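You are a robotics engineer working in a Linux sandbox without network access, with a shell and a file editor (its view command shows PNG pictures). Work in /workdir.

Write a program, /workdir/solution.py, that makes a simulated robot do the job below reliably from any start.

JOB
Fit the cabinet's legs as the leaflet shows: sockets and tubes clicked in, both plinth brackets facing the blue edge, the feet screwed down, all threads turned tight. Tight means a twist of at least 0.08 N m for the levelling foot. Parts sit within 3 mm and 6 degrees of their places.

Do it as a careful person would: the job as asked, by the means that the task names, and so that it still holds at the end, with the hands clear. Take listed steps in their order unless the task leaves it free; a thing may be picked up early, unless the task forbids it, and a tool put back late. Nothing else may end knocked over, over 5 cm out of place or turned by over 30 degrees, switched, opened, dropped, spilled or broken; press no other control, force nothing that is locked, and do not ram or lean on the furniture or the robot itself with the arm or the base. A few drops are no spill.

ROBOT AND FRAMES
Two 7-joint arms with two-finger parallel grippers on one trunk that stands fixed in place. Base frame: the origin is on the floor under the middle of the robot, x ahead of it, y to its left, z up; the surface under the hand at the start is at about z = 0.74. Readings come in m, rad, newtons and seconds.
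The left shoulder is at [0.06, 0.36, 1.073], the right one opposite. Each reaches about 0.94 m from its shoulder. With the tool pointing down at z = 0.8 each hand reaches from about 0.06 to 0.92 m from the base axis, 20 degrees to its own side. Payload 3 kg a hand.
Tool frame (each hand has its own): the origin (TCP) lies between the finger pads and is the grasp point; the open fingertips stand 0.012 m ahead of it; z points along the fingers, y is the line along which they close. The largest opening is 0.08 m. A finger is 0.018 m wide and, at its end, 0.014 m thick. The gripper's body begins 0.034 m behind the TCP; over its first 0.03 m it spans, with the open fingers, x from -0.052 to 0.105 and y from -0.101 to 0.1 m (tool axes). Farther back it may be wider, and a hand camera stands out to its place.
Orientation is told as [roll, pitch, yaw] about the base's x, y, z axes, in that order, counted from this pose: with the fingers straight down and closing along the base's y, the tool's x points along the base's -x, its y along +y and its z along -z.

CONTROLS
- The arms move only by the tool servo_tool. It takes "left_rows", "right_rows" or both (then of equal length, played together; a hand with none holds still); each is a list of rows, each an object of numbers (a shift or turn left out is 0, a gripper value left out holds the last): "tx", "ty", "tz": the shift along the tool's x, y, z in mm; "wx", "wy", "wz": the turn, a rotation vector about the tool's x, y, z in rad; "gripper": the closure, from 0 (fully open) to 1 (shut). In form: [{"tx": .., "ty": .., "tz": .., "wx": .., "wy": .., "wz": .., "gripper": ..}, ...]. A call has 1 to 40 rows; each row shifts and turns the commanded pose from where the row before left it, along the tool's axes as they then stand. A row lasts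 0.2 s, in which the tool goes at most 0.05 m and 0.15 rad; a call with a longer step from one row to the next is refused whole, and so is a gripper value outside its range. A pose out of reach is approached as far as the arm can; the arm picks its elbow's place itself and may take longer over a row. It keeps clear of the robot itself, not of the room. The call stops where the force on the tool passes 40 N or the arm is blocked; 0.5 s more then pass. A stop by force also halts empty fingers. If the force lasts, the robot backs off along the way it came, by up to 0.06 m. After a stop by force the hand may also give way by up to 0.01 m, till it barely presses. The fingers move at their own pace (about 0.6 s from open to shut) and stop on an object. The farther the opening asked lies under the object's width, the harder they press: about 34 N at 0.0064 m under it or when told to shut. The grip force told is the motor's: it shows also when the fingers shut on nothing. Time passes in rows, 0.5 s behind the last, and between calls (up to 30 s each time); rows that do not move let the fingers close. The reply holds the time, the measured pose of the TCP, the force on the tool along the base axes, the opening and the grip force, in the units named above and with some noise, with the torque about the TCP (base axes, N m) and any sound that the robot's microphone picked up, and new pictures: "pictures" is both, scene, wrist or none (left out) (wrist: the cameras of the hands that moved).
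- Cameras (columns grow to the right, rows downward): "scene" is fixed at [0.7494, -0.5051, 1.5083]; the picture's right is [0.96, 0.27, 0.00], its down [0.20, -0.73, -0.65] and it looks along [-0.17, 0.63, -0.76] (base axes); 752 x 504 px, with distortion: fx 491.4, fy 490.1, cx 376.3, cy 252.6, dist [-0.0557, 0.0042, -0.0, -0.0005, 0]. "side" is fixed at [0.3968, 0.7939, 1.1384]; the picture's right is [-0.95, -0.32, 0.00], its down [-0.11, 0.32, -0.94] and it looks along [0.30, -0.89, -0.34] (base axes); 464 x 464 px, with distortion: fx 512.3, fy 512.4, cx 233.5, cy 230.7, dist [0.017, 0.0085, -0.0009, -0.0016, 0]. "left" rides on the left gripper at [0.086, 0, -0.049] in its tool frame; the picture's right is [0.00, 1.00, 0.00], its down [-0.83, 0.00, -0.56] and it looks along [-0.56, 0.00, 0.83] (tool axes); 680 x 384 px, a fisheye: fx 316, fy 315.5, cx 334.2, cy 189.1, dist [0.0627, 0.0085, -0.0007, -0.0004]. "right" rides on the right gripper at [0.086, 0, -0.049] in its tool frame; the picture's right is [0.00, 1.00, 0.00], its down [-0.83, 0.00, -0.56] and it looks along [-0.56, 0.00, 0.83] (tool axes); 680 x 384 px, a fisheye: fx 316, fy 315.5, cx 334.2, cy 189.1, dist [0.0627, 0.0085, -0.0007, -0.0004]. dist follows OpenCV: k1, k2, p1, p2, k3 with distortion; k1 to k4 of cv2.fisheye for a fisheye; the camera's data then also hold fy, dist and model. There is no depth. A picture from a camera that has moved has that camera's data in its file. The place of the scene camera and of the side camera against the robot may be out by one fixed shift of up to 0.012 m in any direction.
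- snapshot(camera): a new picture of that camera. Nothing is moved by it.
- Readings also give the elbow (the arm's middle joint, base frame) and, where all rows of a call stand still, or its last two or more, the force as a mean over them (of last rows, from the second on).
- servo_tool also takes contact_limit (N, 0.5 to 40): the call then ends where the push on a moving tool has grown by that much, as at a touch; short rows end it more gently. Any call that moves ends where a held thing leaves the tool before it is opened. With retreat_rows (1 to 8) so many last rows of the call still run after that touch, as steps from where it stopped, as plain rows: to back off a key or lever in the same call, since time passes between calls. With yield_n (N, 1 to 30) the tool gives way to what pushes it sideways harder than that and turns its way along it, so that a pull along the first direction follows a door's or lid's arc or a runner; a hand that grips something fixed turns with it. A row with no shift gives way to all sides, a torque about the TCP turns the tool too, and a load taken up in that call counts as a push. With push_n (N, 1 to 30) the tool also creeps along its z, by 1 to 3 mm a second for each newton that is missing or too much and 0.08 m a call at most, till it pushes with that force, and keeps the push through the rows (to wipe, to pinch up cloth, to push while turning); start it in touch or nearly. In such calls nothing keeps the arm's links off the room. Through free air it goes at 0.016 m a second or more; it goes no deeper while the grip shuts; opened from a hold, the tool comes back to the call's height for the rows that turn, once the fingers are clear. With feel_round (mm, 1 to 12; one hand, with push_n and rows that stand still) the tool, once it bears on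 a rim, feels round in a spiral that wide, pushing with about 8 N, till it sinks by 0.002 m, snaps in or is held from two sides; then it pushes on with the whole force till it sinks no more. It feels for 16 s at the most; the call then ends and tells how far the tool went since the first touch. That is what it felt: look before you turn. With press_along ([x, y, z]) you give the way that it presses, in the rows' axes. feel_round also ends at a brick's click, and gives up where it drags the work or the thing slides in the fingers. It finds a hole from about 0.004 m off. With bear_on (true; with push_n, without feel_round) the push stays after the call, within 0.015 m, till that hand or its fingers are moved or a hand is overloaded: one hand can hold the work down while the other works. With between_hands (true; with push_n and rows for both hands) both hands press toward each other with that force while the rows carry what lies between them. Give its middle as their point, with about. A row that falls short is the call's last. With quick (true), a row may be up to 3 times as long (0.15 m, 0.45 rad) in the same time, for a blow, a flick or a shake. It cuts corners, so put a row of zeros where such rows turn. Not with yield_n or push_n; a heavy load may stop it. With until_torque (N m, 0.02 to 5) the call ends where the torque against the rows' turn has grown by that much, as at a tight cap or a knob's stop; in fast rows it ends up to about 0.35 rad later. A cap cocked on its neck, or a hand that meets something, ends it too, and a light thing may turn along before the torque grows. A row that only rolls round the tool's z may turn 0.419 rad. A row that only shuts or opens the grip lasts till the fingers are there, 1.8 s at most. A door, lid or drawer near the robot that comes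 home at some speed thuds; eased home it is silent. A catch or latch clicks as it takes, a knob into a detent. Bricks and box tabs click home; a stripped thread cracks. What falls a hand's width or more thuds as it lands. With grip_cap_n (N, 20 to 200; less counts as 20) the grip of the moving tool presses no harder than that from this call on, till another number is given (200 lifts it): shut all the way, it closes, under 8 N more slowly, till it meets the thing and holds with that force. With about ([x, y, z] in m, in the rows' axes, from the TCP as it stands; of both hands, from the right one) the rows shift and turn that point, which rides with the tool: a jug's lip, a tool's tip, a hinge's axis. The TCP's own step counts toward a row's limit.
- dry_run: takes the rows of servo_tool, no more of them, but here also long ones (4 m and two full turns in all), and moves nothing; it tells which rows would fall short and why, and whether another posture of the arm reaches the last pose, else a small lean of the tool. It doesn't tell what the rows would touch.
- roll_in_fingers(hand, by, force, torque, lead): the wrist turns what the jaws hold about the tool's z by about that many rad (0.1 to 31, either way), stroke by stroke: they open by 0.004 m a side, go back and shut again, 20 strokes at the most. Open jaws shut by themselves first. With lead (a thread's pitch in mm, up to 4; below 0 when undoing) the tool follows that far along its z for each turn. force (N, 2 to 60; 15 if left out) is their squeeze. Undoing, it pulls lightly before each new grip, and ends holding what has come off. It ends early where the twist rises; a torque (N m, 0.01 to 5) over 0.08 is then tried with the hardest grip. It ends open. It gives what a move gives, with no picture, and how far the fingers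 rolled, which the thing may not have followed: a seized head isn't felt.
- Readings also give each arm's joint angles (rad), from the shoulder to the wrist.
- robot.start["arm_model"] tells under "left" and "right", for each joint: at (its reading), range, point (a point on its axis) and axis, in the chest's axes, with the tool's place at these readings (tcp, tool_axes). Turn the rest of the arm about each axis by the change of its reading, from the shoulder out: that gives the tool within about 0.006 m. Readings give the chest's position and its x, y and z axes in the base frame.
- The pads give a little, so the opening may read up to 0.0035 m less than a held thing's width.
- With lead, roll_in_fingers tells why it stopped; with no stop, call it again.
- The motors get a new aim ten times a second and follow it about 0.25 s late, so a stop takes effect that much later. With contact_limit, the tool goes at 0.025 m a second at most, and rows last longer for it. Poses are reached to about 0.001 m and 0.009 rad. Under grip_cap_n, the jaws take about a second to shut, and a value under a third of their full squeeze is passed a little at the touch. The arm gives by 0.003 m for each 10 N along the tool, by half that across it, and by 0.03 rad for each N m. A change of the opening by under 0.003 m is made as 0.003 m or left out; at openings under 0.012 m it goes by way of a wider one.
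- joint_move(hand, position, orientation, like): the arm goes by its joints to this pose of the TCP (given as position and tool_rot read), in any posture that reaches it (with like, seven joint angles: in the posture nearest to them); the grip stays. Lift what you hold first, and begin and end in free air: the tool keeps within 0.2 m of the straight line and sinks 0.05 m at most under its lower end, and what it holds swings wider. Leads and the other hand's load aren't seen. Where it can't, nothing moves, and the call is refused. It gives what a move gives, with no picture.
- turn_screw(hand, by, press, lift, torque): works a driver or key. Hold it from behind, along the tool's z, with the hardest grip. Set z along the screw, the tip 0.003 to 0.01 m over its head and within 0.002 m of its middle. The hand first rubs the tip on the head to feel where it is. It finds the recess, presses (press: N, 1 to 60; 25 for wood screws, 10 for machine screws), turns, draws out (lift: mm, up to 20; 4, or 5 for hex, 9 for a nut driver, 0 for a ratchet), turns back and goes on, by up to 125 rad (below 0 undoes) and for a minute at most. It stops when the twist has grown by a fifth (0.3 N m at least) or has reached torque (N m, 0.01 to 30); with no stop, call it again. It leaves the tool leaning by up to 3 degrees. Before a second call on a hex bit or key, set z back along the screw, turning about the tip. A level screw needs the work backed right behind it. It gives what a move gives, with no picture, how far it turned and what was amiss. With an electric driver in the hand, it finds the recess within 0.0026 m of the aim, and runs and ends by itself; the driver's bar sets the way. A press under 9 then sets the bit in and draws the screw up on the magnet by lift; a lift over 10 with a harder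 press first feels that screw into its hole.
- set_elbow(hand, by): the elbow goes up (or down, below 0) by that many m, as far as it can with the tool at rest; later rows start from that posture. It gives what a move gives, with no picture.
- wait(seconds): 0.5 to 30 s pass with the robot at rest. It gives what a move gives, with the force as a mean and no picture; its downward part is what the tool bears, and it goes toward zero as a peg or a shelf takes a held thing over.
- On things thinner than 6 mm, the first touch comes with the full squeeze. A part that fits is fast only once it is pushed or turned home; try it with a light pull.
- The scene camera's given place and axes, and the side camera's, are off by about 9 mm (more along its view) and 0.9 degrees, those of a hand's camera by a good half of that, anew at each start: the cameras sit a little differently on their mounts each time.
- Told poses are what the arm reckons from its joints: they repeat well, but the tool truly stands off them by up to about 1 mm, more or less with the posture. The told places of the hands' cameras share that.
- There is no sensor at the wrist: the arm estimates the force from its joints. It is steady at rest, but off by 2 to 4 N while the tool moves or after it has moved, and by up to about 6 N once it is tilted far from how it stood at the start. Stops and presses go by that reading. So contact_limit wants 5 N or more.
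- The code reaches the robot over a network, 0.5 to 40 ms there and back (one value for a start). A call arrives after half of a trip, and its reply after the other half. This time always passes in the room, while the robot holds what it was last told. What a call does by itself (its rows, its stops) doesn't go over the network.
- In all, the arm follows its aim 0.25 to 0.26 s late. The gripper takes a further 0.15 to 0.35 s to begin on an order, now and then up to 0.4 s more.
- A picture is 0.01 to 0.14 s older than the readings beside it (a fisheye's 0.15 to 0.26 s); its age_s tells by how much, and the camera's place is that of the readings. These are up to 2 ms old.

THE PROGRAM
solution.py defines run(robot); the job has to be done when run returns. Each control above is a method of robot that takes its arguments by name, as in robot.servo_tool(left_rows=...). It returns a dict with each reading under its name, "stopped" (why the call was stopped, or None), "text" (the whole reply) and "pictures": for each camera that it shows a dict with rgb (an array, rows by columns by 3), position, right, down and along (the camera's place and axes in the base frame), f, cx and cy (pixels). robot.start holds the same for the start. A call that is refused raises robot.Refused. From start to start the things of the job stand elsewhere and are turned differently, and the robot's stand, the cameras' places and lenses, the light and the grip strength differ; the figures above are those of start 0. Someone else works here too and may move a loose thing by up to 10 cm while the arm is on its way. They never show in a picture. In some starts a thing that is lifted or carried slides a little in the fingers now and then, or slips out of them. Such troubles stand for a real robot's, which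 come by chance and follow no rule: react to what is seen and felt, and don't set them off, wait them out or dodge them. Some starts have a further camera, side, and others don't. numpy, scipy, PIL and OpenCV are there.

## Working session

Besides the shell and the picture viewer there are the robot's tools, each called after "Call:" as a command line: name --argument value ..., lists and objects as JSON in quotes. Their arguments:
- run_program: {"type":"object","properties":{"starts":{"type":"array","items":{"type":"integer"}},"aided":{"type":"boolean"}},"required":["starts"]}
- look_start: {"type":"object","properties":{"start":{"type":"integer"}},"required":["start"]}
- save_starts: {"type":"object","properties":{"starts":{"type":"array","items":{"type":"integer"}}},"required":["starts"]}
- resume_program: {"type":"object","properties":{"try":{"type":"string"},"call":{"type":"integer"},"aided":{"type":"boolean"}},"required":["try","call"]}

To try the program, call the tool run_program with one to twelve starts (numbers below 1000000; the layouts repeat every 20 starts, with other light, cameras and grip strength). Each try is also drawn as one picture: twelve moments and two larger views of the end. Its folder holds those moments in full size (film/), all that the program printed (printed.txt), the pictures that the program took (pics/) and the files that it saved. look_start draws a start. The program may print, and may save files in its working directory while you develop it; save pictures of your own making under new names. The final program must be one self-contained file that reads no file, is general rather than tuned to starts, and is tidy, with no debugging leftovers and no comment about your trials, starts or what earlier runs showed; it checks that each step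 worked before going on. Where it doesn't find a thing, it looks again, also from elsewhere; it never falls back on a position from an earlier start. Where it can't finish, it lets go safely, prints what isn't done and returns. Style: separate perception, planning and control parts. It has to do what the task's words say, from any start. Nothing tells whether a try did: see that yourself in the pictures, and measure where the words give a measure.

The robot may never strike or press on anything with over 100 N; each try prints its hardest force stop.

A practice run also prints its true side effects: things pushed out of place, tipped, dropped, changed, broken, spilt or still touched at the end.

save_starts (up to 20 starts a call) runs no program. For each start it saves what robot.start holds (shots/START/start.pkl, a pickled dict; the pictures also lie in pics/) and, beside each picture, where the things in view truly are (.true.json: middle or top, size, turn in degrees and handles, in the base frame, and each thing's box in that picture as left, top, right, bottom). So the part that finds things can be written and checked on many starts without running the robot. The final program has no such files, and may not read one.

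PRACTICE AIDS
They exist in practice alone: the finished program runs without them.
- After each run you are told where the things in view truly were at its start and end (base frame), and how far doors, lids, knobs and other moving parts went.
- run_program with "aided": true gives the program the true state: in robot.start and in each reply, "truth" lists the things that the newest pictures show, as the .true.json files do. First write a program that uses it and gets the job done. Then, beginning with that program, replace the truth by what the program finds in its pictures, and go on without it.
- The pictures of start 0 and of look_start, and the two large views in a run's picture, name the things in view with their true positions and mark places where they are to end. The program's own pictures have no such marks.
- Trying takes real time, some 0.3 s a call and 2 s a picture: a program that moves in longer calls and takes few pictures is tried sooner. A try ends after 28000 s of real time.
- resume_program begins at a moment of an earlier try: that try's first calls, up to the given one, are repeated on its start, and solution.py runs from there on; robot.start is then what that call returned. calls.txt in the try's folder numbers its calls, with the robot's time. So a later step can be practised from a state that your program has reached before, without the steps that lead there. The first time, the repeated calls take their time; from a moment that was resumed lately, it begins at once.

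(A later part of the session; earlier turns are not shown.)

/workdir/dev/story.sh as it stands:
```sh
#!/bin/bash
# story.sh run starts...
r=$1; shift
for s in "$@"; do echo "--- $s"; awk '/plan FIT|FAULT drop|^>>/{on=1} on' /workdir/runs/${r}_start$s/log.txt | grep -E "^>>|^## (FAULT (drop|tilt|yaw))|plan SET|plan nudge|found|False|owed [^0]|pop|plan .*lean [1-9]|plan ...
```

Call:
run_program --starts '[26,107,109,110,111,112]' --aided true

```text
start 26: the program ran to its end; ended at 1443 s after 476 calls; force stops 3, the hardest at 40 N; side effects: none; picture: runs/025_start26/film.png
truly, at the start (base frame, m): plinth bracket middle [0.788, 0.308, 0.77], turned -90.0 degrees; plinth bracket middle [0.788, -0.208, 0.77], turned -90.0 degrees; leg socket middle [0.54, 0.263, 0.783], turned -90.0 degrees; leg socket middle [0.63, 0.263, 0.783], turned -90.0 degrees; leg socket middle [0.54, 0.353, 0.783], turned -90.0 degrees; leg socket middle [0.63, 0.353, 0.783], turned -90.0 degrees; leg tube middle [0.715, 0.263, 0.808], turned -90.0 degrees; leg tube middle [0.715, 0.353, 0.808], turned -90.0 degrees; leg tube middle [0.715, -0.163, 0.808], turned -90.0 degrees; leg tube middle [0.715, -0.253, 0.808], turned -90.0 degrees; levelling foot middle [0.54, -0.163, 0.796], turned -90.0 degrees; levelling foot middle [0.63, -0.163, 0.796], turned -90.0 degrees; levelling foot middle [0.54, -0.253, 0.796], turned -90.0 degrees; levelling foot middle [0.63, -0.253, 0.796], turned -90.0 degrees; cabinet floor panel middle [0.665, 0.05, 0.767], turned -90.0 degrees; cabinet legs board middle [0.66, 0.05, 0.76], turned -90.0 degrees
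truly, at the end (base frame, m): plinth bracket middle [0.573, -0.05, 0.823], turned -91.0 degrees; plinth bracket middle [0.572, 0.15, 0.823], turned -87.0 degrees; leg socket middle [0.754, -0.05, 0.787], turned -90.0 degrees; leg socket middle [0.574, -0.05, 0.788], turned -150.0 degrees; leg socket middle [0.575, 0.15, 0.788], turned -90.0 degrees; leg socket middle [0.755, 0.15, 0.788], turned -103.0 degrees; leg tube middle [0.755, 0.15, 0.831], turned -90.0 degrees; leg tube middle [0.575, 0.15, 0.831], turned -91.0 degrees; leg tube middle [0.754, -0.05, 0.831], turned -89.0 degrees; leg tube middle [0.574, -0.05, 0.831], turned -85.0 degrees; levelling foot middle [0.754, -0.05, 0.885], turned 84.0 degrees; levelling foot middle [0.755, 0.15, 0.885], turned -86.0 degrees; levelling foot middle [0.574, -0.05, 0.885], turned -86.0 degrees; levelling foot middle [0.575, 0.15, 0.885], turned -88.0 degrees
5 setbacks; All four legs are fitted.

start 107: the program ran to its end; ended at 1206 s after 403 calls; force stops 1, the hardest at 40 N; side effects: none; picture: runs/025_start107/film.png
truly, at the start (base frame, m): plinth bracket middle [0.788, 0.308, 0.77], turned -90.0 degrees; plinth bracket middle [0.788, -0.208, 0.77], turned -90.0 degrees; leg socket middle [0.54, 0.263, 0.783], turned -90.0 degrees; leg socket middle [0.63, 0.263, 0.783], turned -90.0 degrees; leg socket middle [0.54, 0.353, 0.783], turned -90.0 degrees; leg socket middle [0.63, 0.353, 0.783], turned -90.0 degrees; leg tube middle [0.715, 0.263, 0.808], turned -90.0 degrees; leg tube middle [0.715, 0.353, 0.808], turned -90.0 degrees; leg tube middle [0.715, -0.163, 0.808], turned -90.0 degrees; leg tube middle [0.715, -0.253, 0.808], turned -90.0 degrees; levelling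 foot middle [0.54, -0.163, 0.796], turned -90.0 degrees; levelling foot middle [0.63, -0.163, 0.796], turned -90.0 degrees; levelling foot middle [0.54, -0.253, 0.796], turned -90.0 degrees; levelling foot middle [0.63, -0.253, 0.796], turned -90.0 degrees; cabinet floor panel middle [0.665, 0.05, 0.767], turned -90.0 degrees; cabinet legs board middle [0.66, 0.05, 0.76], turned -90.0 degrees
truly, at the end (base frame, m): plinth bracket middle [0.572, -0.048, 0.823], turned -91.0 degrees; plinth bracket middle [0.574, 0.151, 0.823], turned -90.0 degrees; leg socket middle [0.755, -0.05, 0.787], turned -91.0 degrees; leg socket middle [0.575, -0.049, 0.788], turned -151.0 degrees; leg socket middle [0.576, 0.151, 0.787], turned -90.0 degrees; leg socket middle [0.756, 0.15, 0.788], turned -105.0 degrees; leg tube middle [0.756, 0.15, 0.831], turned -92.0 degrees; leg tube middle [0.576, 0.151, 0.831], turned -90.0 degrees; leg tube middle [0.755, -0.05, 0.831], turned -89.0 degrees; leg tube middle [0.575, -0.049, 0.831], turned -88.0 degrees; levelling foot middle [0.756, 0.15, 0.885], turned -75.0 degrees; levelling foot middle [0.755, -0.05, 0.885], turned -74.0 degrees; levelling foot middle [0.576, 0.151, 0.885], turned -116.0 degrees; levelling foot middle [0.575, -0.049, 0.885], turned -87.0 degrees
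3 setbacks; All four legs are fitted.

start 109: the program ran to its end; ended at 1688 s after 600 calls; force stops 4, the hardest at 40 N; side effects: none; picture: runs/025_start109/film.png
truly, at the start (base frame, m): plinth bracket middle [0.788, 0.308, 0.77], turned -90.0 degrees; plinth bracket middle [0.788, -0.208, 0.77], turned -90.0 degrees; leg socket middle [0.54, 0.263, 0.783], turned -90.0 degrees; leg socket middle [0.63, 0.263, 0.783], turned -90.0 degrees; leg socket middle [0.54, 0.353, 0.783], turned -90.0 degrees; leg socket middle [0.63, 0.353, 0.783], turned -90.0 degrees; leg tube middle [0.715, 0.263, 0.808], turned -90.0 degrees; leg tube middle [0.715, 0.353, 0.808], turned -90.0 degrees; leg tube middle [0.715, -0.163, 0.808], turned -90.0 degrees; leg tube middle [0.715, -0.253, 0.808], turned -90.0 degrees; levelling foot middle [0.54, -0.163, 0.796], turned -90.0 degrees; levelling foot middle [0.63, -0.163, 0.796], turned -90.0 degrees; levelling foot middle [0.54, -0.253, 0.796], turned -90.0 degrees; levelling foot middle [0.63, -0.253, 0.796], turned -90.0 degrees; cabinet floor panel middle [0.665, 0.05, 0.767], turned -90.0 degrees; cabinet legs board middle [0.66, 0.05, 0.76], turned -90.0 degrees
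truly, at the end (base frame, m): plinth bracket middle [0.574, 0.15, 0.823], turned -91.0 degrees; plinth bracket middle [0.573, -0.05, 0.823], turned -89.0 degrees; leg socket middle [0.754, -0.05, 0.787], turned -100.0 degrees; leg socket middle [0.574, -0.05, 0.788], turned -150.0 degrees; leg socket middle [0.575, 0.15, 0.788], turned -91.0 degrees; leg socket middle [0.755, 0.15, 0.788], turned -105.0 degrees; leg tube middle [0.755, 0.15, 0.831], turned -93.0 degrees; leg tube middle [0.575, 0.15, 0.831], turned -91.0 degrees; leg tube middle [0.754, -0.05, 0.831], turned -89.0 degrees; leg tube middle [0.574, -0.05, 0.831], turned -87.0 degrees; levelling foot middle [0.755, 0.15, 0.885], turned -74.0 degrees; levelling foot middle [0.754, -0.05, 0.885], turned -73.0 degrees; levelling foot middle [0.574, -0.05, 0.885], turned -88.0 degrees; levelling foot middle [0.575, 0.15, 0.885], turned -85.0 degrees
8 setbacks; All four legs are fitted.

start 110: the program ran to its end; ended at 1199 s after 357 calls; force stops 1, the hardest at 40 N; side effects: none; picture: runs/025_start110/film.png
truly, at the start (base frame, m): plinth bracket middle [0.788, 0.308, 0.77], turned -90.0 degrees; plinth bracket middle [0.788, -0.208, 0.77], turned -90.0 degrees; leg socket middle [0.54, 0.263, 0.783], turned -90.0 degrees; leg socket middle [0.63, 0.263, 0.783], turned -90.0 degrees; leg socket middle [0.54, 0.353, 0.783], turned -90.0 degrees; leg socket middle [0.63, 0.353, 0.783], turned -90.0 degrees; leg tube middle [0.715, 0.263, 0.808], turned -90.0 degrees; leg tube middle [0.715, 0.353, 0.808], turned -90.0 degrees; leg tube middle [0.715, -0.163, 0.808], turned -90.0 degrees; leg tube middle [0.715, -0.253, 0.808], turned -90.0 degrees; levelling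 foot middle [0.54, -0.163, 0.796], turned -90.0 degrees; levelling foot middle [0.63, -0.163, 0.796], turned -90.0 degrees; levelling foot middle [0.54, -0.253, 0.796], turned -90.0 degrees; levelling foot middle [0.63, -0.253, 0.796], turned -90.0 degrees; cabinet floor panel middle [0.665, 0.05, 0.767], turned -90.0 degrees; cabinet legs board middle [0.66, 0.05, 0.76], turned -90.0 degrees
truly, at the end (base frame, m): plinth bracket middle [0.573, 0.15, 0.823], turned -93.0 degrees; plinth bracket middle [0.572, -0.049, 0.823], turned -90.0 degrees; leg socket middle [0.754, -0.051, 0.788], turned -90.0 degrees; leg socket middle [0.574, -0.05, 0.788], turned -150.0 degrees; leg socket middle [0.575, 0.15, 0.788], turned -90.0 degrees; leg socket middle [0.755, 0.149, 0.788], turned -109.0 degrees; leg tube middle [0.755, 0.149, 0.831], turned -90.0 degrees; leg tube middle [0.575, 0.15, 0.831], turned -90.0 degrees; leg tube middle [0.754, -0.051, 0.831], turned -90.0 degrees; leg tube middle [0.574, -0.05, 0.831], turned -88.0 degrees; levelling foot middle [0.755, 0.149, 0.885], turned -74.0 degrees; levelling foot middle [0.754, -0.051, 0.885], turned -74.0 degrees; levelling foot middle [0.574, -0.05, 0.885], turned -86.0 degrees; levelling foot middle [0.575, 0.15, 0.885], turned -86.0 degrees
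2 setbacks; All four legs are fitted.

start 111: the program ran to its end; ended at 1420 s after 470 calls; force stops 1, the hardest at 40 N; side effects: none; picture: runs/025_start111/film.png
truly, at the start (base frame, m): plinth bracket middle [0.788, 0.308, 0.77], turned -90.0 degrees; plinth bracket middle [0.788, -0.208, 0.77], turned -90.0 degrees; leg socket middle [0.54, 0.263, 0.783], turned -90.0 degrees; leg socket middle [0.63, 0.263, 0.783], turned -90.0 degrees; leg socket middle [0.54, 0.353, 0.783], turned -90.0 degrees; leg socket middle [0.63, 0.353, 0.783], turned -90.0 degrees; leg tube middle [0.715, 0.263, 0.808], turned -90.0 degrees; leg tube middle [0.715, 0.353, 0.808], turned -90.0 degrees; leg tube middle [0.715, -0.163, 0.808], turned -90.0 degrees; leg tube middle [0.715, -0.253, 0.808], turned -90.0 degrees; levelling foot middle [0.54, -0.163, 0.796], turned -90.0 degrees; levelling foot middle [0.63, -0.163, 0.796], turned -90.0 degrees; levelling foot middle [0.54, -0.253, 0.796], turned -90.0 degrees; levelling foot middle [0.63, -0.253, 0.796], turned -90.0 degrees; cabinet floor panel middle [0.665, 0.05, 0.767], turned -90.0 degrees; cabinet legs board middle [0.66, 0.05, 0.76], turned -90.0 degrees
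truly, at the end (base frame, m): plinth bracket middle [0.573, -0.05, 0.823], turned -89.0 degrees; plinth bracket middle [0.573, 0.15, 0.823], turned -89.0 degrees; leg socket middle [0.755, -0.05, 0.788], turned -90.0 degrees; leg socket middle [0.575, -0.05, 0.788], turned -149.0 degrees; leg socket middle [0.575, 0.15, 0.787], turned -89.0 degrees; leg socket middle [0.755, 0.15, 0.788], turned -104.0 degrees; leg tube middle [0.755, 0.15, 0.831], turned -105.0 degrees; leg tube middle [0.575, 0.15, 0.831], turned -89.0 degrees; leg tube middle [0.755, -0.05, 0.831], turned -89.0 degrees; leg tube middle [0.575, -0.05, 0.831], turned -89.0 degrees; levelling foot middle [0.755, 0.15, 0.885], turned -74.0 degrees; levelling foot middle [0.755, -0.05, 0.885], turned 25.0 degrees; levelling foot middle [0.575, -0.05, 0.885], turned -86.0 degrees; levelling foot middle [0.575, 0.15, 0.885], turned -86.0 degrees
3 setbacks; All four legs are fitted.

start 112: the program ran to its end; ended at 2600 s after 1460 calls; force stops 0; side effects: legs foot0 is still touched; picture: runs/025_start112/film.png
truly, at the start (base frame, m): plinth bracket middle [0.788, 0.308, 0.77], turned -90.0 degrees; plinth bracket middle [0.788, -0.208, 0.77], turned -90.0 degrees; leg socket middle [0.54, 0.263, 0.783], turned -90.0 degrees; leg socket middle [0.63, 0.263, 0.783], turned -90.0 degrees; leg socket middle [0.54, 0.353, 0.783], turned -90.0 degrees; leg socket middle [0.63, 0.353, 0.783], turned -90.0 degrees; leg tube middle [0.715, 0.263, 0.808], turned -90.0 degrees; leg tube middle [0.715, 0.353, 0.808], turned -90.0 degrees; leg tube middle [0.715, -0.163, 0.808], turned -90.0 degrees; leg tube middle [0.715, -0.253, 0.808], turned -90.0 degrees; levelling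 foot middle [0.54, -0.163, 0.796], turned -90.0 degrees; levelling foot middle [0.63, -0.163, 0.796], turned -90.0 degrees; levelling foot middle [0.54, -0.253, 0.796], turned -90.0 degrees; levelling foot middle [0.63, -0.253, 0.796], turned -90.0 degrees; cabinet floor panel middle [0.665, 0.05, 0.767], turned -90.0 degrees; cabinet legs board middle [0.66, 0.05, 0.76], turned -90.0 degrees
truly, at the end (base frame, m): plinth bracket middle [0.846, 0.244, 0.764], turned 133.0 degrees; plinth bracket middle [0.573, -0.05, 0.823], turned -93.0 degrees; leg socket middle [0.755, -0.05, 0.788], turned -90.0 degrees; leg socket middle [0.575, -0.05, 0.787], turned -150.0 degrees; leg socket middle [0.755, 0.15, 0.788], turned -105.0 degrees; leg socket middle [0.596, 0.29, 0.795], turned -168.0 degrees; leg tube middle [0.755, 0.15, 0.831], turned -74.0 degrees; leg tube middle [0.784, 0.349, 0.774], turned -110.0 degrees; leg tube middle [0.755, -0.05, 0.831], turned -90.0 degrees; leg tube middle [0.575, -0.05, 0.831], turned -87.0 degrees; levelling foot middle [0.54, -0.163, 0.796], turned -90.0 degrees; levelling foot middle [0.63, -0.163, 0.796], turned -90.0 degrees; levelling foot middle [0.54, -0.253, 0.796], turned -90.0 degrees; levelling foot middle [0.63, -0.253, 0.796], turned -90.0 degrees; cabinet legs board middle [0.66, 0.05, 0.76], turned -90.0 degrees; cabinet floor panel middle [0.665, 0.05, 0.767], turned -90.0 degrees
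cap
```

```bash
cd /workdir; W=150 dev/story.sh 025 26 107 109 110 111 | grep -v "entered bracket n=3.*yaw -\?[0-3]\.[0-9] " | awk '/found/{if(prev)next; prev=1; print; next} {prev=0; print}'
```

```text
--- 26
## FAULT drop socket 5
>> socket on leg 2: the part slipped out of the fingers
     found socket [558.3 250.4 770.6] tilt 0 sup 0.85 true-fit [-0.3  0.6  0.9] tilt 0 yaw -90.0
## FAULT drop tube 1
>> tube on leg 3: the part slipped out of the fingers
     found tube [ 715.8 -163.2  756.2] tilt 0 sup 0.91 true-fit [-0.8  1.2  1.8] tilt 0 yaw -90.0
## FAULT drop bracket 4
>> bracket on leg 1: the part slipped out of the fingers
     found bracket [ 758.3 -182.1  756.6] tilt 0 sup 0.93 true-fit [-2.3  0.1  1.4] tilt 0 yaw -88.0
## FAULT drop foot 6
>> foot on leg 4: the part slipped out of the fingers
     found foot [ 580.1 -107.2  781.4] tilt 68 sup 0.74 true-fit [-0.6 -0.2  1.2] tilt 68 yaw -31.0
  plan SET take a foot 1.7s left [ 569.8 -140.6  796.1] tilt 67 lean 16 skew 75 w 32 -> [563.8 270.6 781.1] tilt 75 lean 0
     found foot [566.  268.4 780.5] tilt 74 sup 0.85 true-fit [-0.2  1.2  1.1] tilt 75 yaw 115.0
  plan FIT take a foot 3.0s left [598.1 286.  791.1] tilt 74 lean 29 skew 45 w 56 
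>> foot on leg 1: the foot is not seen on leg 1
     found foot [ 539.8 -253.4  757.1] tilt 0 sup 0.83 true-fit [-0.8  0.4  0.9] tilt 0 yaw -90.0
>> All four legs are fitted.
--- 107
## FAULT drop socket 1
>> socket on leg 3: the part slipped out of the fingers
     found socket [540.4 263.5 758.9] tilt 0 sup 0.96 true-fit [ 0.6 -0.5  0.6] tilt 0 yaw -90.0
## FAULT drop bracket 4
>> bracket on leg 1: the part slipped out of the fingers
     found bracket [ 755.9 -175.4  756.2] tilt 0 sup 0.94 true-fit [-0.9 -0.6  1.8] tilt 0 yaw -91.0
  plan FIT take a bracket 2.8s right [ 755.8 -175.4  768.7] tilt 0 lean 15 skew 15 w 41 
## FAULT drop foot 6
>> foot on leg 1: the part slipped out of the fingers
     found foot [ 564.8 -114.9  756.5] tilt 0 sup 0.84 true-fit [ 1.2 -0.1  1.5] tilt 0 yaw -90.0
  plan FIT take a foot 1.6s right [ 564.6 -114.8  794.9] tilt 0 lean 30 skew 30 w 56 
>> All four legs are fitted.
--- 109
>> socket on leg 3: the part slipped out of the fingers
     found socket [539.5 265.1 759.3] tilt 0 sup 0.97 true-fit [ 0.5 -1.1  0.2] tilt 0 yaw -87.0
## FAULT drop socket 2
>> socket on leg 1: the part slipped out of the fingers
     found socket [629.2 263.5 759. ] tilt 0 sup 0.94 true-fit [ 0.8 -1.5  0.5] tilt 0 yaw -90.0
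>> socket on leg 4: the part slipped out of the fingers
     found socket [629.  354.5 759. ] tilt 0 sup 0.97 true-fit [ 1.  -1.5  0.5] tilt 0 yaw -90.0
## FAULT drop tube 3
>> tube on leg 3: the part slipped out of the fingers
     found tube [ 724.2 -133.4  756.7] tilt 0 sup 0.90 true-fit [ 0.8 -1.6  1.3] tilt 0 yaw -89.0
## FAULT yaw 24
     entered bracket n=3 sup=0.88 over seat [-0.2  0.1  0. ] yaw 22.6 true-fit [-1.  -2.7  0.8] tilt 0 yaw -67.0
  plan nudge turn the bracket [ 6.4 15.2  0. ] 1.9s right gap 0.0 lean 45 y.along 0.13
## FAULT drop bracket 4
>> bracket on leg 2: the part slipped out of the fingers
     found bracket [752.9 282.4 757.2] tilt 0 sup 0.87 true-fit [-0.9 -1.4  0.8] tilt 0 yaw -87.0
## FAULT drop foot 1
>> foot on leg 1: the part slipped out of the fingers
     found foot [ 538.3 -252.1  757.8] tilt 0 sup 1.00 true-fit [ 1.7 -0.9  0.2] tilt 0 yaw -90.0
>> foot on leg 1: the foot is not seen on leg 1
     found foot [ 538.5 -251.4  756.6] tilt 0 sup 0.86 true-fit [ 0.5 -1.6  1.4] tilt 0 yaw -90.0
>> foot on leg 1: the foot is not down and tight
     entered bracket n=3 sup=0.79 over seat [-0.1  0.7  0.3] yaw -5.8 true-fit [-1.1 -0.9  0.5] tilt 0 yaw -96.0
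  plan nudge turn the bracket [ 4.3 -6.4  0. ] 4.3s right gap 0.0 lean 55 y.along -0.05
     entered bracket n=3 sup=0.74 over seat [1.  0.6 0.7] yaw 13.3 true-fit [-1.2 -1.8  0.1] tilt 0 yaw -77.0
  plan nudge turn the bracket [ 5.6 10.3  0. ] 4.9s right gap 0.0 lean 45 y.along -0.12
>> All four legs are fitted.
--- 110
>> tube on leg 2: the part slipped out of the fingers
     found tube [716.1 351.4 756.9] tilt 0 sup 0.89 true-fit [-0.1  1.6  1.1] tilt 0 yaw -93.0
## FAULT drop bracket 1
>> bracket on leg 2: the part slipped out of the fingers
     found bracket [790.4 306.2 757. ] tilt 0 sup 0.88 true-fit [-2.4  0.8  1. ] tilt 0 yaw -91.0
>> All four legs are fitted.
--- 111
>> socket on leg 4: the part slipped out of the fingers
     found socket [630.  354.9 759.3] tilt 0 sup 0.99 true-fit [-0.  -1.9  0.2] tilt 0 yaw -89.0
## FAULT drop tube 5
>> tube on leg 4: the part slipped out of the fingers
     found tube [754.  152.5 806.2] tilt 17 sup 0.92 true-fit [ 0.4 -2.3  0.1] tilt 17 yaw -98.0
  plan FIT take a tube 1.9s left [767.5 146.2 854.1] tilt 18 lean 3 skew 15 w 32 
## FAULT drop bracket 6
>> bracket on leg 1: the part slipped out of the fingers
     found bracket [ 687.8 -134.4  758.1] tilt 0 sup 0.94 true-fit [-1.8 -1.6 -0.1] tilt 0 yaw -85.0
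## FAULT yaw 31
     entered bracket n=3 sup=0.84 over seat [-0.2 -0.6  0.3] yaw 31.1 true-fit [-2.2 -2.7  0. ] tilt 0 yaw -59.0
  plan nudge turn the bracket [ 4.8 17.2  0. ] 4.2s right gap 0.0 lean 45 y.along 0.00
     entered bracket n=3 sup=0.79 over seat [ 0.1 -0.6 -0.2] yaw 6.0 true-fit [-2.5 -1.7  0.5] tilt 0 yaw -84.0
  plan nudge turn the bracket [4.4 6.6 0. ] 2.8s right gap 0.0 lean 45 y.along 0.13
  plan SET take a bracket 4.8s left [ 629.8 -161.6  796.6] tilt 0 lean 30 skew 30 w 56 -> [566.7 275.  779.8] tilt 60 lean 30
     found foot [560.  270.9 782.2] tilt 74 sup 0.87 true-fit [ 0.6 -1.5 -0.7] tilt 74 yaw 59.0
  plan SET take a bracket 7.3s right [ 687.8 -134.1  770.3] tilt 0 lean 0 skew 0 w 7 -> [655.4  51.5 775.7] tilt 0 lean 0
     found bracket [654.6  51.7 775.8] tilt 0 sup 0.76 true-fit [-2.6 -1.7  0.2] tilt 0 yaw -91.0
  plan FIT take a foot 0.8s left [591.5 289.4 792.8] tilt 74 lean 29 skew 45 w 56 
>> All four legs are fitted.
```

```bash
cd /workdir; W=150 dev/story.sh 025 112 | head -90
```

```text
--- 112
## FAULT drop socket 4
>> socket on leg 4: the part slipped out of the fingers
     found socket [672.1 295.  758.7] tilt 7 sup 0.91 true-fit [-0.8 -0.1 -0.1] tilt 7 yaw -95.0
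     found socket [672.  295.1 759.4] tilt 7 sup 0.95 true-fit [-0.7  0.  -0.7] tilt 7 yaw -95.0
  plan SET take a socket 4.8s left [715.5 262.4 808.1] tilt 0 lean 0 skew 0 w 32 -> [595.7 129.5 776.1] tilt 0 lean 0
## FAULT drop tube 1
>> socket on leg 2: the part slipped out of the fingers
     found tube [715.7 261.2 758.2] tilt 0 sup 0.88 true-fit [-0.7  0.8 -0.2] tilt 0 yaw -89.0
     found tube [715.4 261.4 758.5] tilt 0 sup 0.85 true-fit [-0.4  0.6 -0.5] tilt 0 yaw -89.0
  plan SET take a socket 7.8s left [715.4 261.4 808.5] tilt 0 lean 0 skew 0 w 32 -> [595.7 129.5 776.1] tilt 0 lean 0
     found tube [596.2 129.5 776.4] tilt 0 sup 0.90 true-fit [-0.2  0.5 -0.4] tilt 0 yaw -74.0
     found tube [596.1 129.6 776.3] tilt 0 sup 0.93 true-fit [-0.1  0.4 -0.3] tilt 0 yaw -74.0
  plan SET take a socket 2.9s left [675.2 295.1 782. ] tilt 8 lean 8 skew 15 w 40 -> [658.8  49.6 777. ] tilt 8 lean 7
     found socket [658.2  48.7 776.3] tilt 0 sup 0.97 true-fit [-0.2  0.3 -0.8] tilt 0 yaw 70.0
     found socket [658.4  48.6 776.8] tilt 0 sup 0.95 true-fit [-0.4  0.4 -1.3] tilt 0 yaw 70.0
  plan SET take a socket 3.0s left [658.4  48.6 800.3] tilt 0 lean 0 skew 0 w 40 -> [595.9 289.5 772.1] tilt 0 lean 0
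     found socket [596.1 288.8 772.2] tilt 0 sup 0.94 true-fit [-1.1  0.2 -0.7] tilt 0 yaw 85.0
     found socket [596.  288.9 772.7] tilt 0 sup 0.91 true-fit [-1.   0.1 -1.2] tilt 0 yaw 85.0
  plan SET take a socket 3.0s left [596.  288.9 796.2] tilt 0 lean 0 skew 0 w 40 -> [655.7  49.5 776.2] tilt 0 lean 0
     found socket [655.7  48.7 776.3] tilt 0 sup 0.98 true-fit [-0.7  0.3 -0.8] tilt 0 yaw 100.0
     found socket [655.5  48.7 776.6] tilt 0 sup 0.95 true-fit [-0.5  0.3 -1.1] tilt 0 yaw 100.0
  plan SET take a socket 2.8s left [655.5  48.7 800.1] tilt 0 lean 0 skew 0 w 40 -> [595.9 289.5 772.1] tilt 0 lean 0
     found socket [596.5 288.6 772.3] tilt 0 sup 0.92 true-fit [-0.5  0.4 -0.8] tilt 0 yaw 116.0
     found socket [596.4 288.6 772.6] tilt 0 sup 0.94 true-fit [-0.4  0.4 -1.1] tilt 0 yaw 116.0
  plan SET take a socket 2.9s left [596.4 288.6 796.1] tilt 0 lean 0 skew 0 w 40 -> [655.7  49.5 776.2] tilt 0 lean 0
     found socket [656.   48.3 776.2] tilt 0 sup 0.97 true-fit [-1.   0.7 -0.7] tilt 0 yaw 131.0
     found socket [655.9  48.4 777.1] tilt 0 sup 0.90 true-fit [-0.9  0.6 -1.6] tilt 0 yaw 131.0
  plan SET take a socket 3.7s left [655.9  48.4 800.6] tilt 0 lean 0 skew 0 w 40 -> [595.9 289.5 772.1] tilt 0 lean 0
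     found socket [596.2 288.7 772.4] tilt 0 sup 0.90 true-fit [-0.2  0.3 -0.9] tilt 0 yaw 146.0
     found socket [596.4 288.9 772.7] tilt 0 sup 0.94 true-fit [-0.4  0.1 -1.2] tilt 0 yaw 146.0
  plan SET take a socket 3.1s left [596.4 288.9 796.2] tilt 0 lean 0 skew 0 w 40 -> [655.7  49.5 776.2] tilt 0 lean 0
     found socket [655.4  49.  776.4] tilt 0 sup 0.99 true-fit [-0.4  1.  -0.9] tilt 0 yaw 162.0
     found socket [655.2  48.9 776.9] tilt 0 sup 0.94 true-fit [-0.2  1.1 -1.4] tilt 0 yaw 162.0
  plan SET take a socket 3.2s left [655.2  48.9 800.4] tilt 0 lean 0 skew 0 w 40 -> [595.9 289.5 772.1] tilt 0 lean 0
     found socket [596.6 288.6 772.1] tilt 0 sup 0.91 true-fit [-0.6  0.4 -0.6] tilt 0 yaw 177.0
     found socket [596.6 288.5 772.9] tilt 0 sup 0.93 true-fit [-0.6  0.5 -1.4] tilt 0 yaw 177.0
  plan SET take a socket 2.8s left [596.6 288.5 796.4] tilt 0 lean 0 skew 0 w 40 -> [655.7  49.5 776.2] tilt 0 lean 0
     found socket [655.8  49.  776. ] tilt 0 sup 0.97 true-fit [-0.8  1.  -0.5] tilt 0 yaw -168.0
     found socket [655.6  49.1 777. ] tilt 0 sup 0.95 true-fit [-0.6  0.9 -1.5] tilt 0 yaw -168.0
  plan SET take a socket 3.0s left [655.6  49.1 800.5] tilt 0 lean 0 skew 0 w 40 -> [595.9 289.5 772.1] tilt 0 lean 0
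     found socket [594.4 289.2 772.3] tilt 0 sup 0.91 true-fit [-0.4  0.8 -0.8] tilt 0 yaw -153.0
     found socket [594.5 289.3 772.7] tilt 0 sup 0.95 true-fit [-0.5  0.7 -1.2] tilt 0 yaw -153.0
  plan SET take a socket 3.1s left [594.5 289.3 796.2] tilt 0 lean 0 skew 0 w 40 -> [655.7  49.5 776.2] tilt 0 lean 0
     found socket [655.9  49.5 776.1] tilt 0 sup 0.99 true-fit [-0.9  0.5 -0.6] tilt 0 yaw -138.0
     found socket [655.8  49.6 776.9] tilt 0 sup 0.95 true-fit [-0.8  0.4 -1.4] tilt 0 yaw -138.0
  plan SET take a socket 2.9s left [655.8  49.6 800.4] tilt 0 lean 0 skew 0 w 40 -> [595.9 289.5 772.1] tilt 0 lean 0
     found socket [595.4 288.9 772. ] tilt 0 sup 0.93 true-fit [-0.4  0.1 -0.5] tilt 0 yaw -123.0
     found socket [595.2 289.  772.6] tilt 0 sup 0.94 true-fit [-0.2  0.  -1.1] tilt 0 yaw -123.0
  plan SET take a socket 2.6s left [595.2 289.  796.1] tilt 0 lean 0 skew 0 w 40 -> [655.7  49.5 776.2] tilt 0 lean 0
     found socket [655.4  48.  775.8] tilt 0 sup 0.97 true-fit [-0.4  1.  -0.3] tilt 0 yaw -108.0
     found socket [655.4  48.  777.3] tilt 0 sup 0.94 true-fit [-0.4  1.  -1.8] tilt 0 yaw -108.0
  plan SET take a socket 2.6s left [655.4  48.  800.8] tilt 0 lean 0 skew 0 w 40 -> [595.9 289.5 772.1] tilt 0 lean 0
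     found socket [596.4 288.6 772.2] tilt 0 sup 0.93 true-fit [-0.4  0.4 -0.7] tilt 0 yaw -94.0
     found socket [596.4 288.5 772.9] tilt 0 sup 0.93 true-fit [-0.4  0.5 -1.4] tilt 0 yaw -94.0
  plan SET take a socket 2.2s left [596.4 288.5 796.4] tilt 0 lean 0 skew 0 w 40 -> [655.7  49.5 776.2] tilt 0 lean 0
     found socket [656.2  48.9 776.3] tilt 0 sup 0.99 true-fit [-0.2  1.1 -0.8] tilt 0 yaw -79.0
     found socket [656.4  48.9 776.8] tilt 0 sup 0.95 true-fit [-0.4  1.1 -1.3] tilt 0 yaw -79.0
  plan SET take a socket 2.7s left [656.4  48.9 800.3] tilt 0 lean 0 skew 0 w 40 -> [595.9 289.5 772.1] tilt 0 lean 0
     found socket [596.4 287.4 772.3] tilt 0 sup 0.92 true-fit [-0.4  0.6 -0.8] tilt 0 yaw -63.0
     found socket [596.3 287.6 772.7] tilt 0 sup 0.93 true-fit [-0.3  0.4 -1.2] tilt 0 yaw -63.0
  plan SET take a socket 2.5s left [596.3 287.6 796.2] tilt 0 lean 0 skew 0 w 40 -> [655.7  49.5 776.2] tilt 0 lean 0
     found socket [656.   49.1 776.3] tilt 0 sup 0.99 true-fit [-0.   0.9 -0.8] tilt 0 yaw -48.0
     found socket [656.2  49.2 776.8] tilt 0 sup 0.93 true-fit [-0.2  0.8 -1.3] tilt 0 yaw -48.0
  plan SET take a socket 2.9s left [656.2  49.2 800.3] tilt 0 lean 0 skew 0 w 40 -> [595.9 289.5 772.1] tilt 0 lean 0
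     found socket [595.9 289.8 772.2] tilt 0 sup 0.93 true-fit [-0.9  0.2 -0.7] tilt 0 yaw -34.0
     found socket [595.6 290.  772.5] tilt 0 sup 0.94 true-fit [-0.6  0.  -1. ] tilt 0 yaw -34.0
== fit socket leg 2 False owed 1 calls 669 t 1180.0
  plan SET take a socket 2.7s left [595.6 290.  796. ] tilt 0 lean 0 skew 0 w 40 -> [655.7  49.5 776.2] tilt 0 lean 0
     found socket [656.8  48.5 776.3] tilt 0 sup 0.98 true-fit [-0.8  0.5 -0.8] tilt 0 yaw -34.0
     found socket [656.8  48.5 776.8] tilt 0 sup 0.95 true-fit [-0.8  0.5 -1.3] tilt 0 yaw -34.0
  plan SET take a socket 2.6s left [656.8  48.5 800.3] tilt 0 lean 0 skew 0 w 40 -> [595.9 289.5 772.1] tilt 0 lean 0
     found socket [597.  289.7 772.2] tilt 0 sup 0.93 true-fit [-1.   0.3 -0.7] tilt 0 yaw -19.0
     found socket [596.9 289.6 772.8] tilt 0 sup 0.92 true-fit [-0.9  0.4 -1.3] tilt 0 yaw -19.0
  plan SET take a socket 3.5s left [596.9 289.6 796.3] tilt 0 lean 0 skew 0 w 40 -> [655.7  49.5 776.2] tilt 0 lean 0
     found socket [655.6  48.3 776.3] tilt 0 sup 0.98 true-fit [-0.6  0.7 -0.8] tilt 0 yaw -18.0
     found socket [655.5  48.2 777.2] tilt 0 sup 0.96 true-fit [-0.5  0.8 -1.7] tilt 0 yaw -18.0
  plan SET take a socket 2.8s left [655.5  48.2 800.7] tilt 0 lean 0 skew 0 w 40 -> [595.9 289.5 772.1] tilt 0 lean 0
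     found socket [595.2 289.7 772.1] tilt 0 sup 0.92 true-fit [-0.2  0.3 -0.6] tilt 0 yaw -3.0
     found socket [595.  289.8 772.8] tilt 0 sup 0.94 true-fit [-0.   0.2 -1.3] tilt 0 yaw -3.0
  plan SET take a socket 2.5s left [595.  289.8 796.3] tilt 0 lean 0 skew 0 w 40 -> [655.7  49.5 776.2] tilt 0 lean 0
     found socket [655.   48.4 776.4] tilt 0 sup 0.98 true-fit [-0.   0.6 -0.9] tilt 0 yaw -3.0
     found socket [655.4  48.6 776.8] tilt 0 sup 0.93 true-fit [-0.4  0.4 -1.3] tilt 0 yaw -3.0
  plan SET take a socket 2.6s left [655.4  48.6 800.3] tilt 0 lean 0 skew 0 w 40 -> [595.9 289.5 772.1] tilt 0 lean 0
     found socket [596.5 289.8 771.9] tilt 0 sup 0.93 true-fit [-0.5  0.2 -0.4] tilt 0 yaw 11.0
     found socket [596.4 289.9 772.6] tilt 0 sup 0.95 true-fit [-0.4  0.1 -1.1] tilt 0 yaw 11.0
  plan SET take a socket 2.1s left [596.4 289.9 796.1] tilt 0 lean 0 skew 0 w 40 -> [655.7  49.5 776.2] tilt 0 lean 0
     found socket [655.7  47.9 776.2] tilt 0 sup 0.97 true-fit [-0.7  1.1 -0.7] tilt 0 yaw 12.0
     found socket [655.7  48.1 776.8] tilt 0 sup 0.96 true-fit [-0.7  0.9 -1.3] tilt 0 yaw 12.0
  plan SET take a socket 2.2s left [655.7  48.1 800.3] tilt 0 lean 0 skew 0 w 40 -> [595.9 289.5 772.1] tilt 0 lean 0
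```

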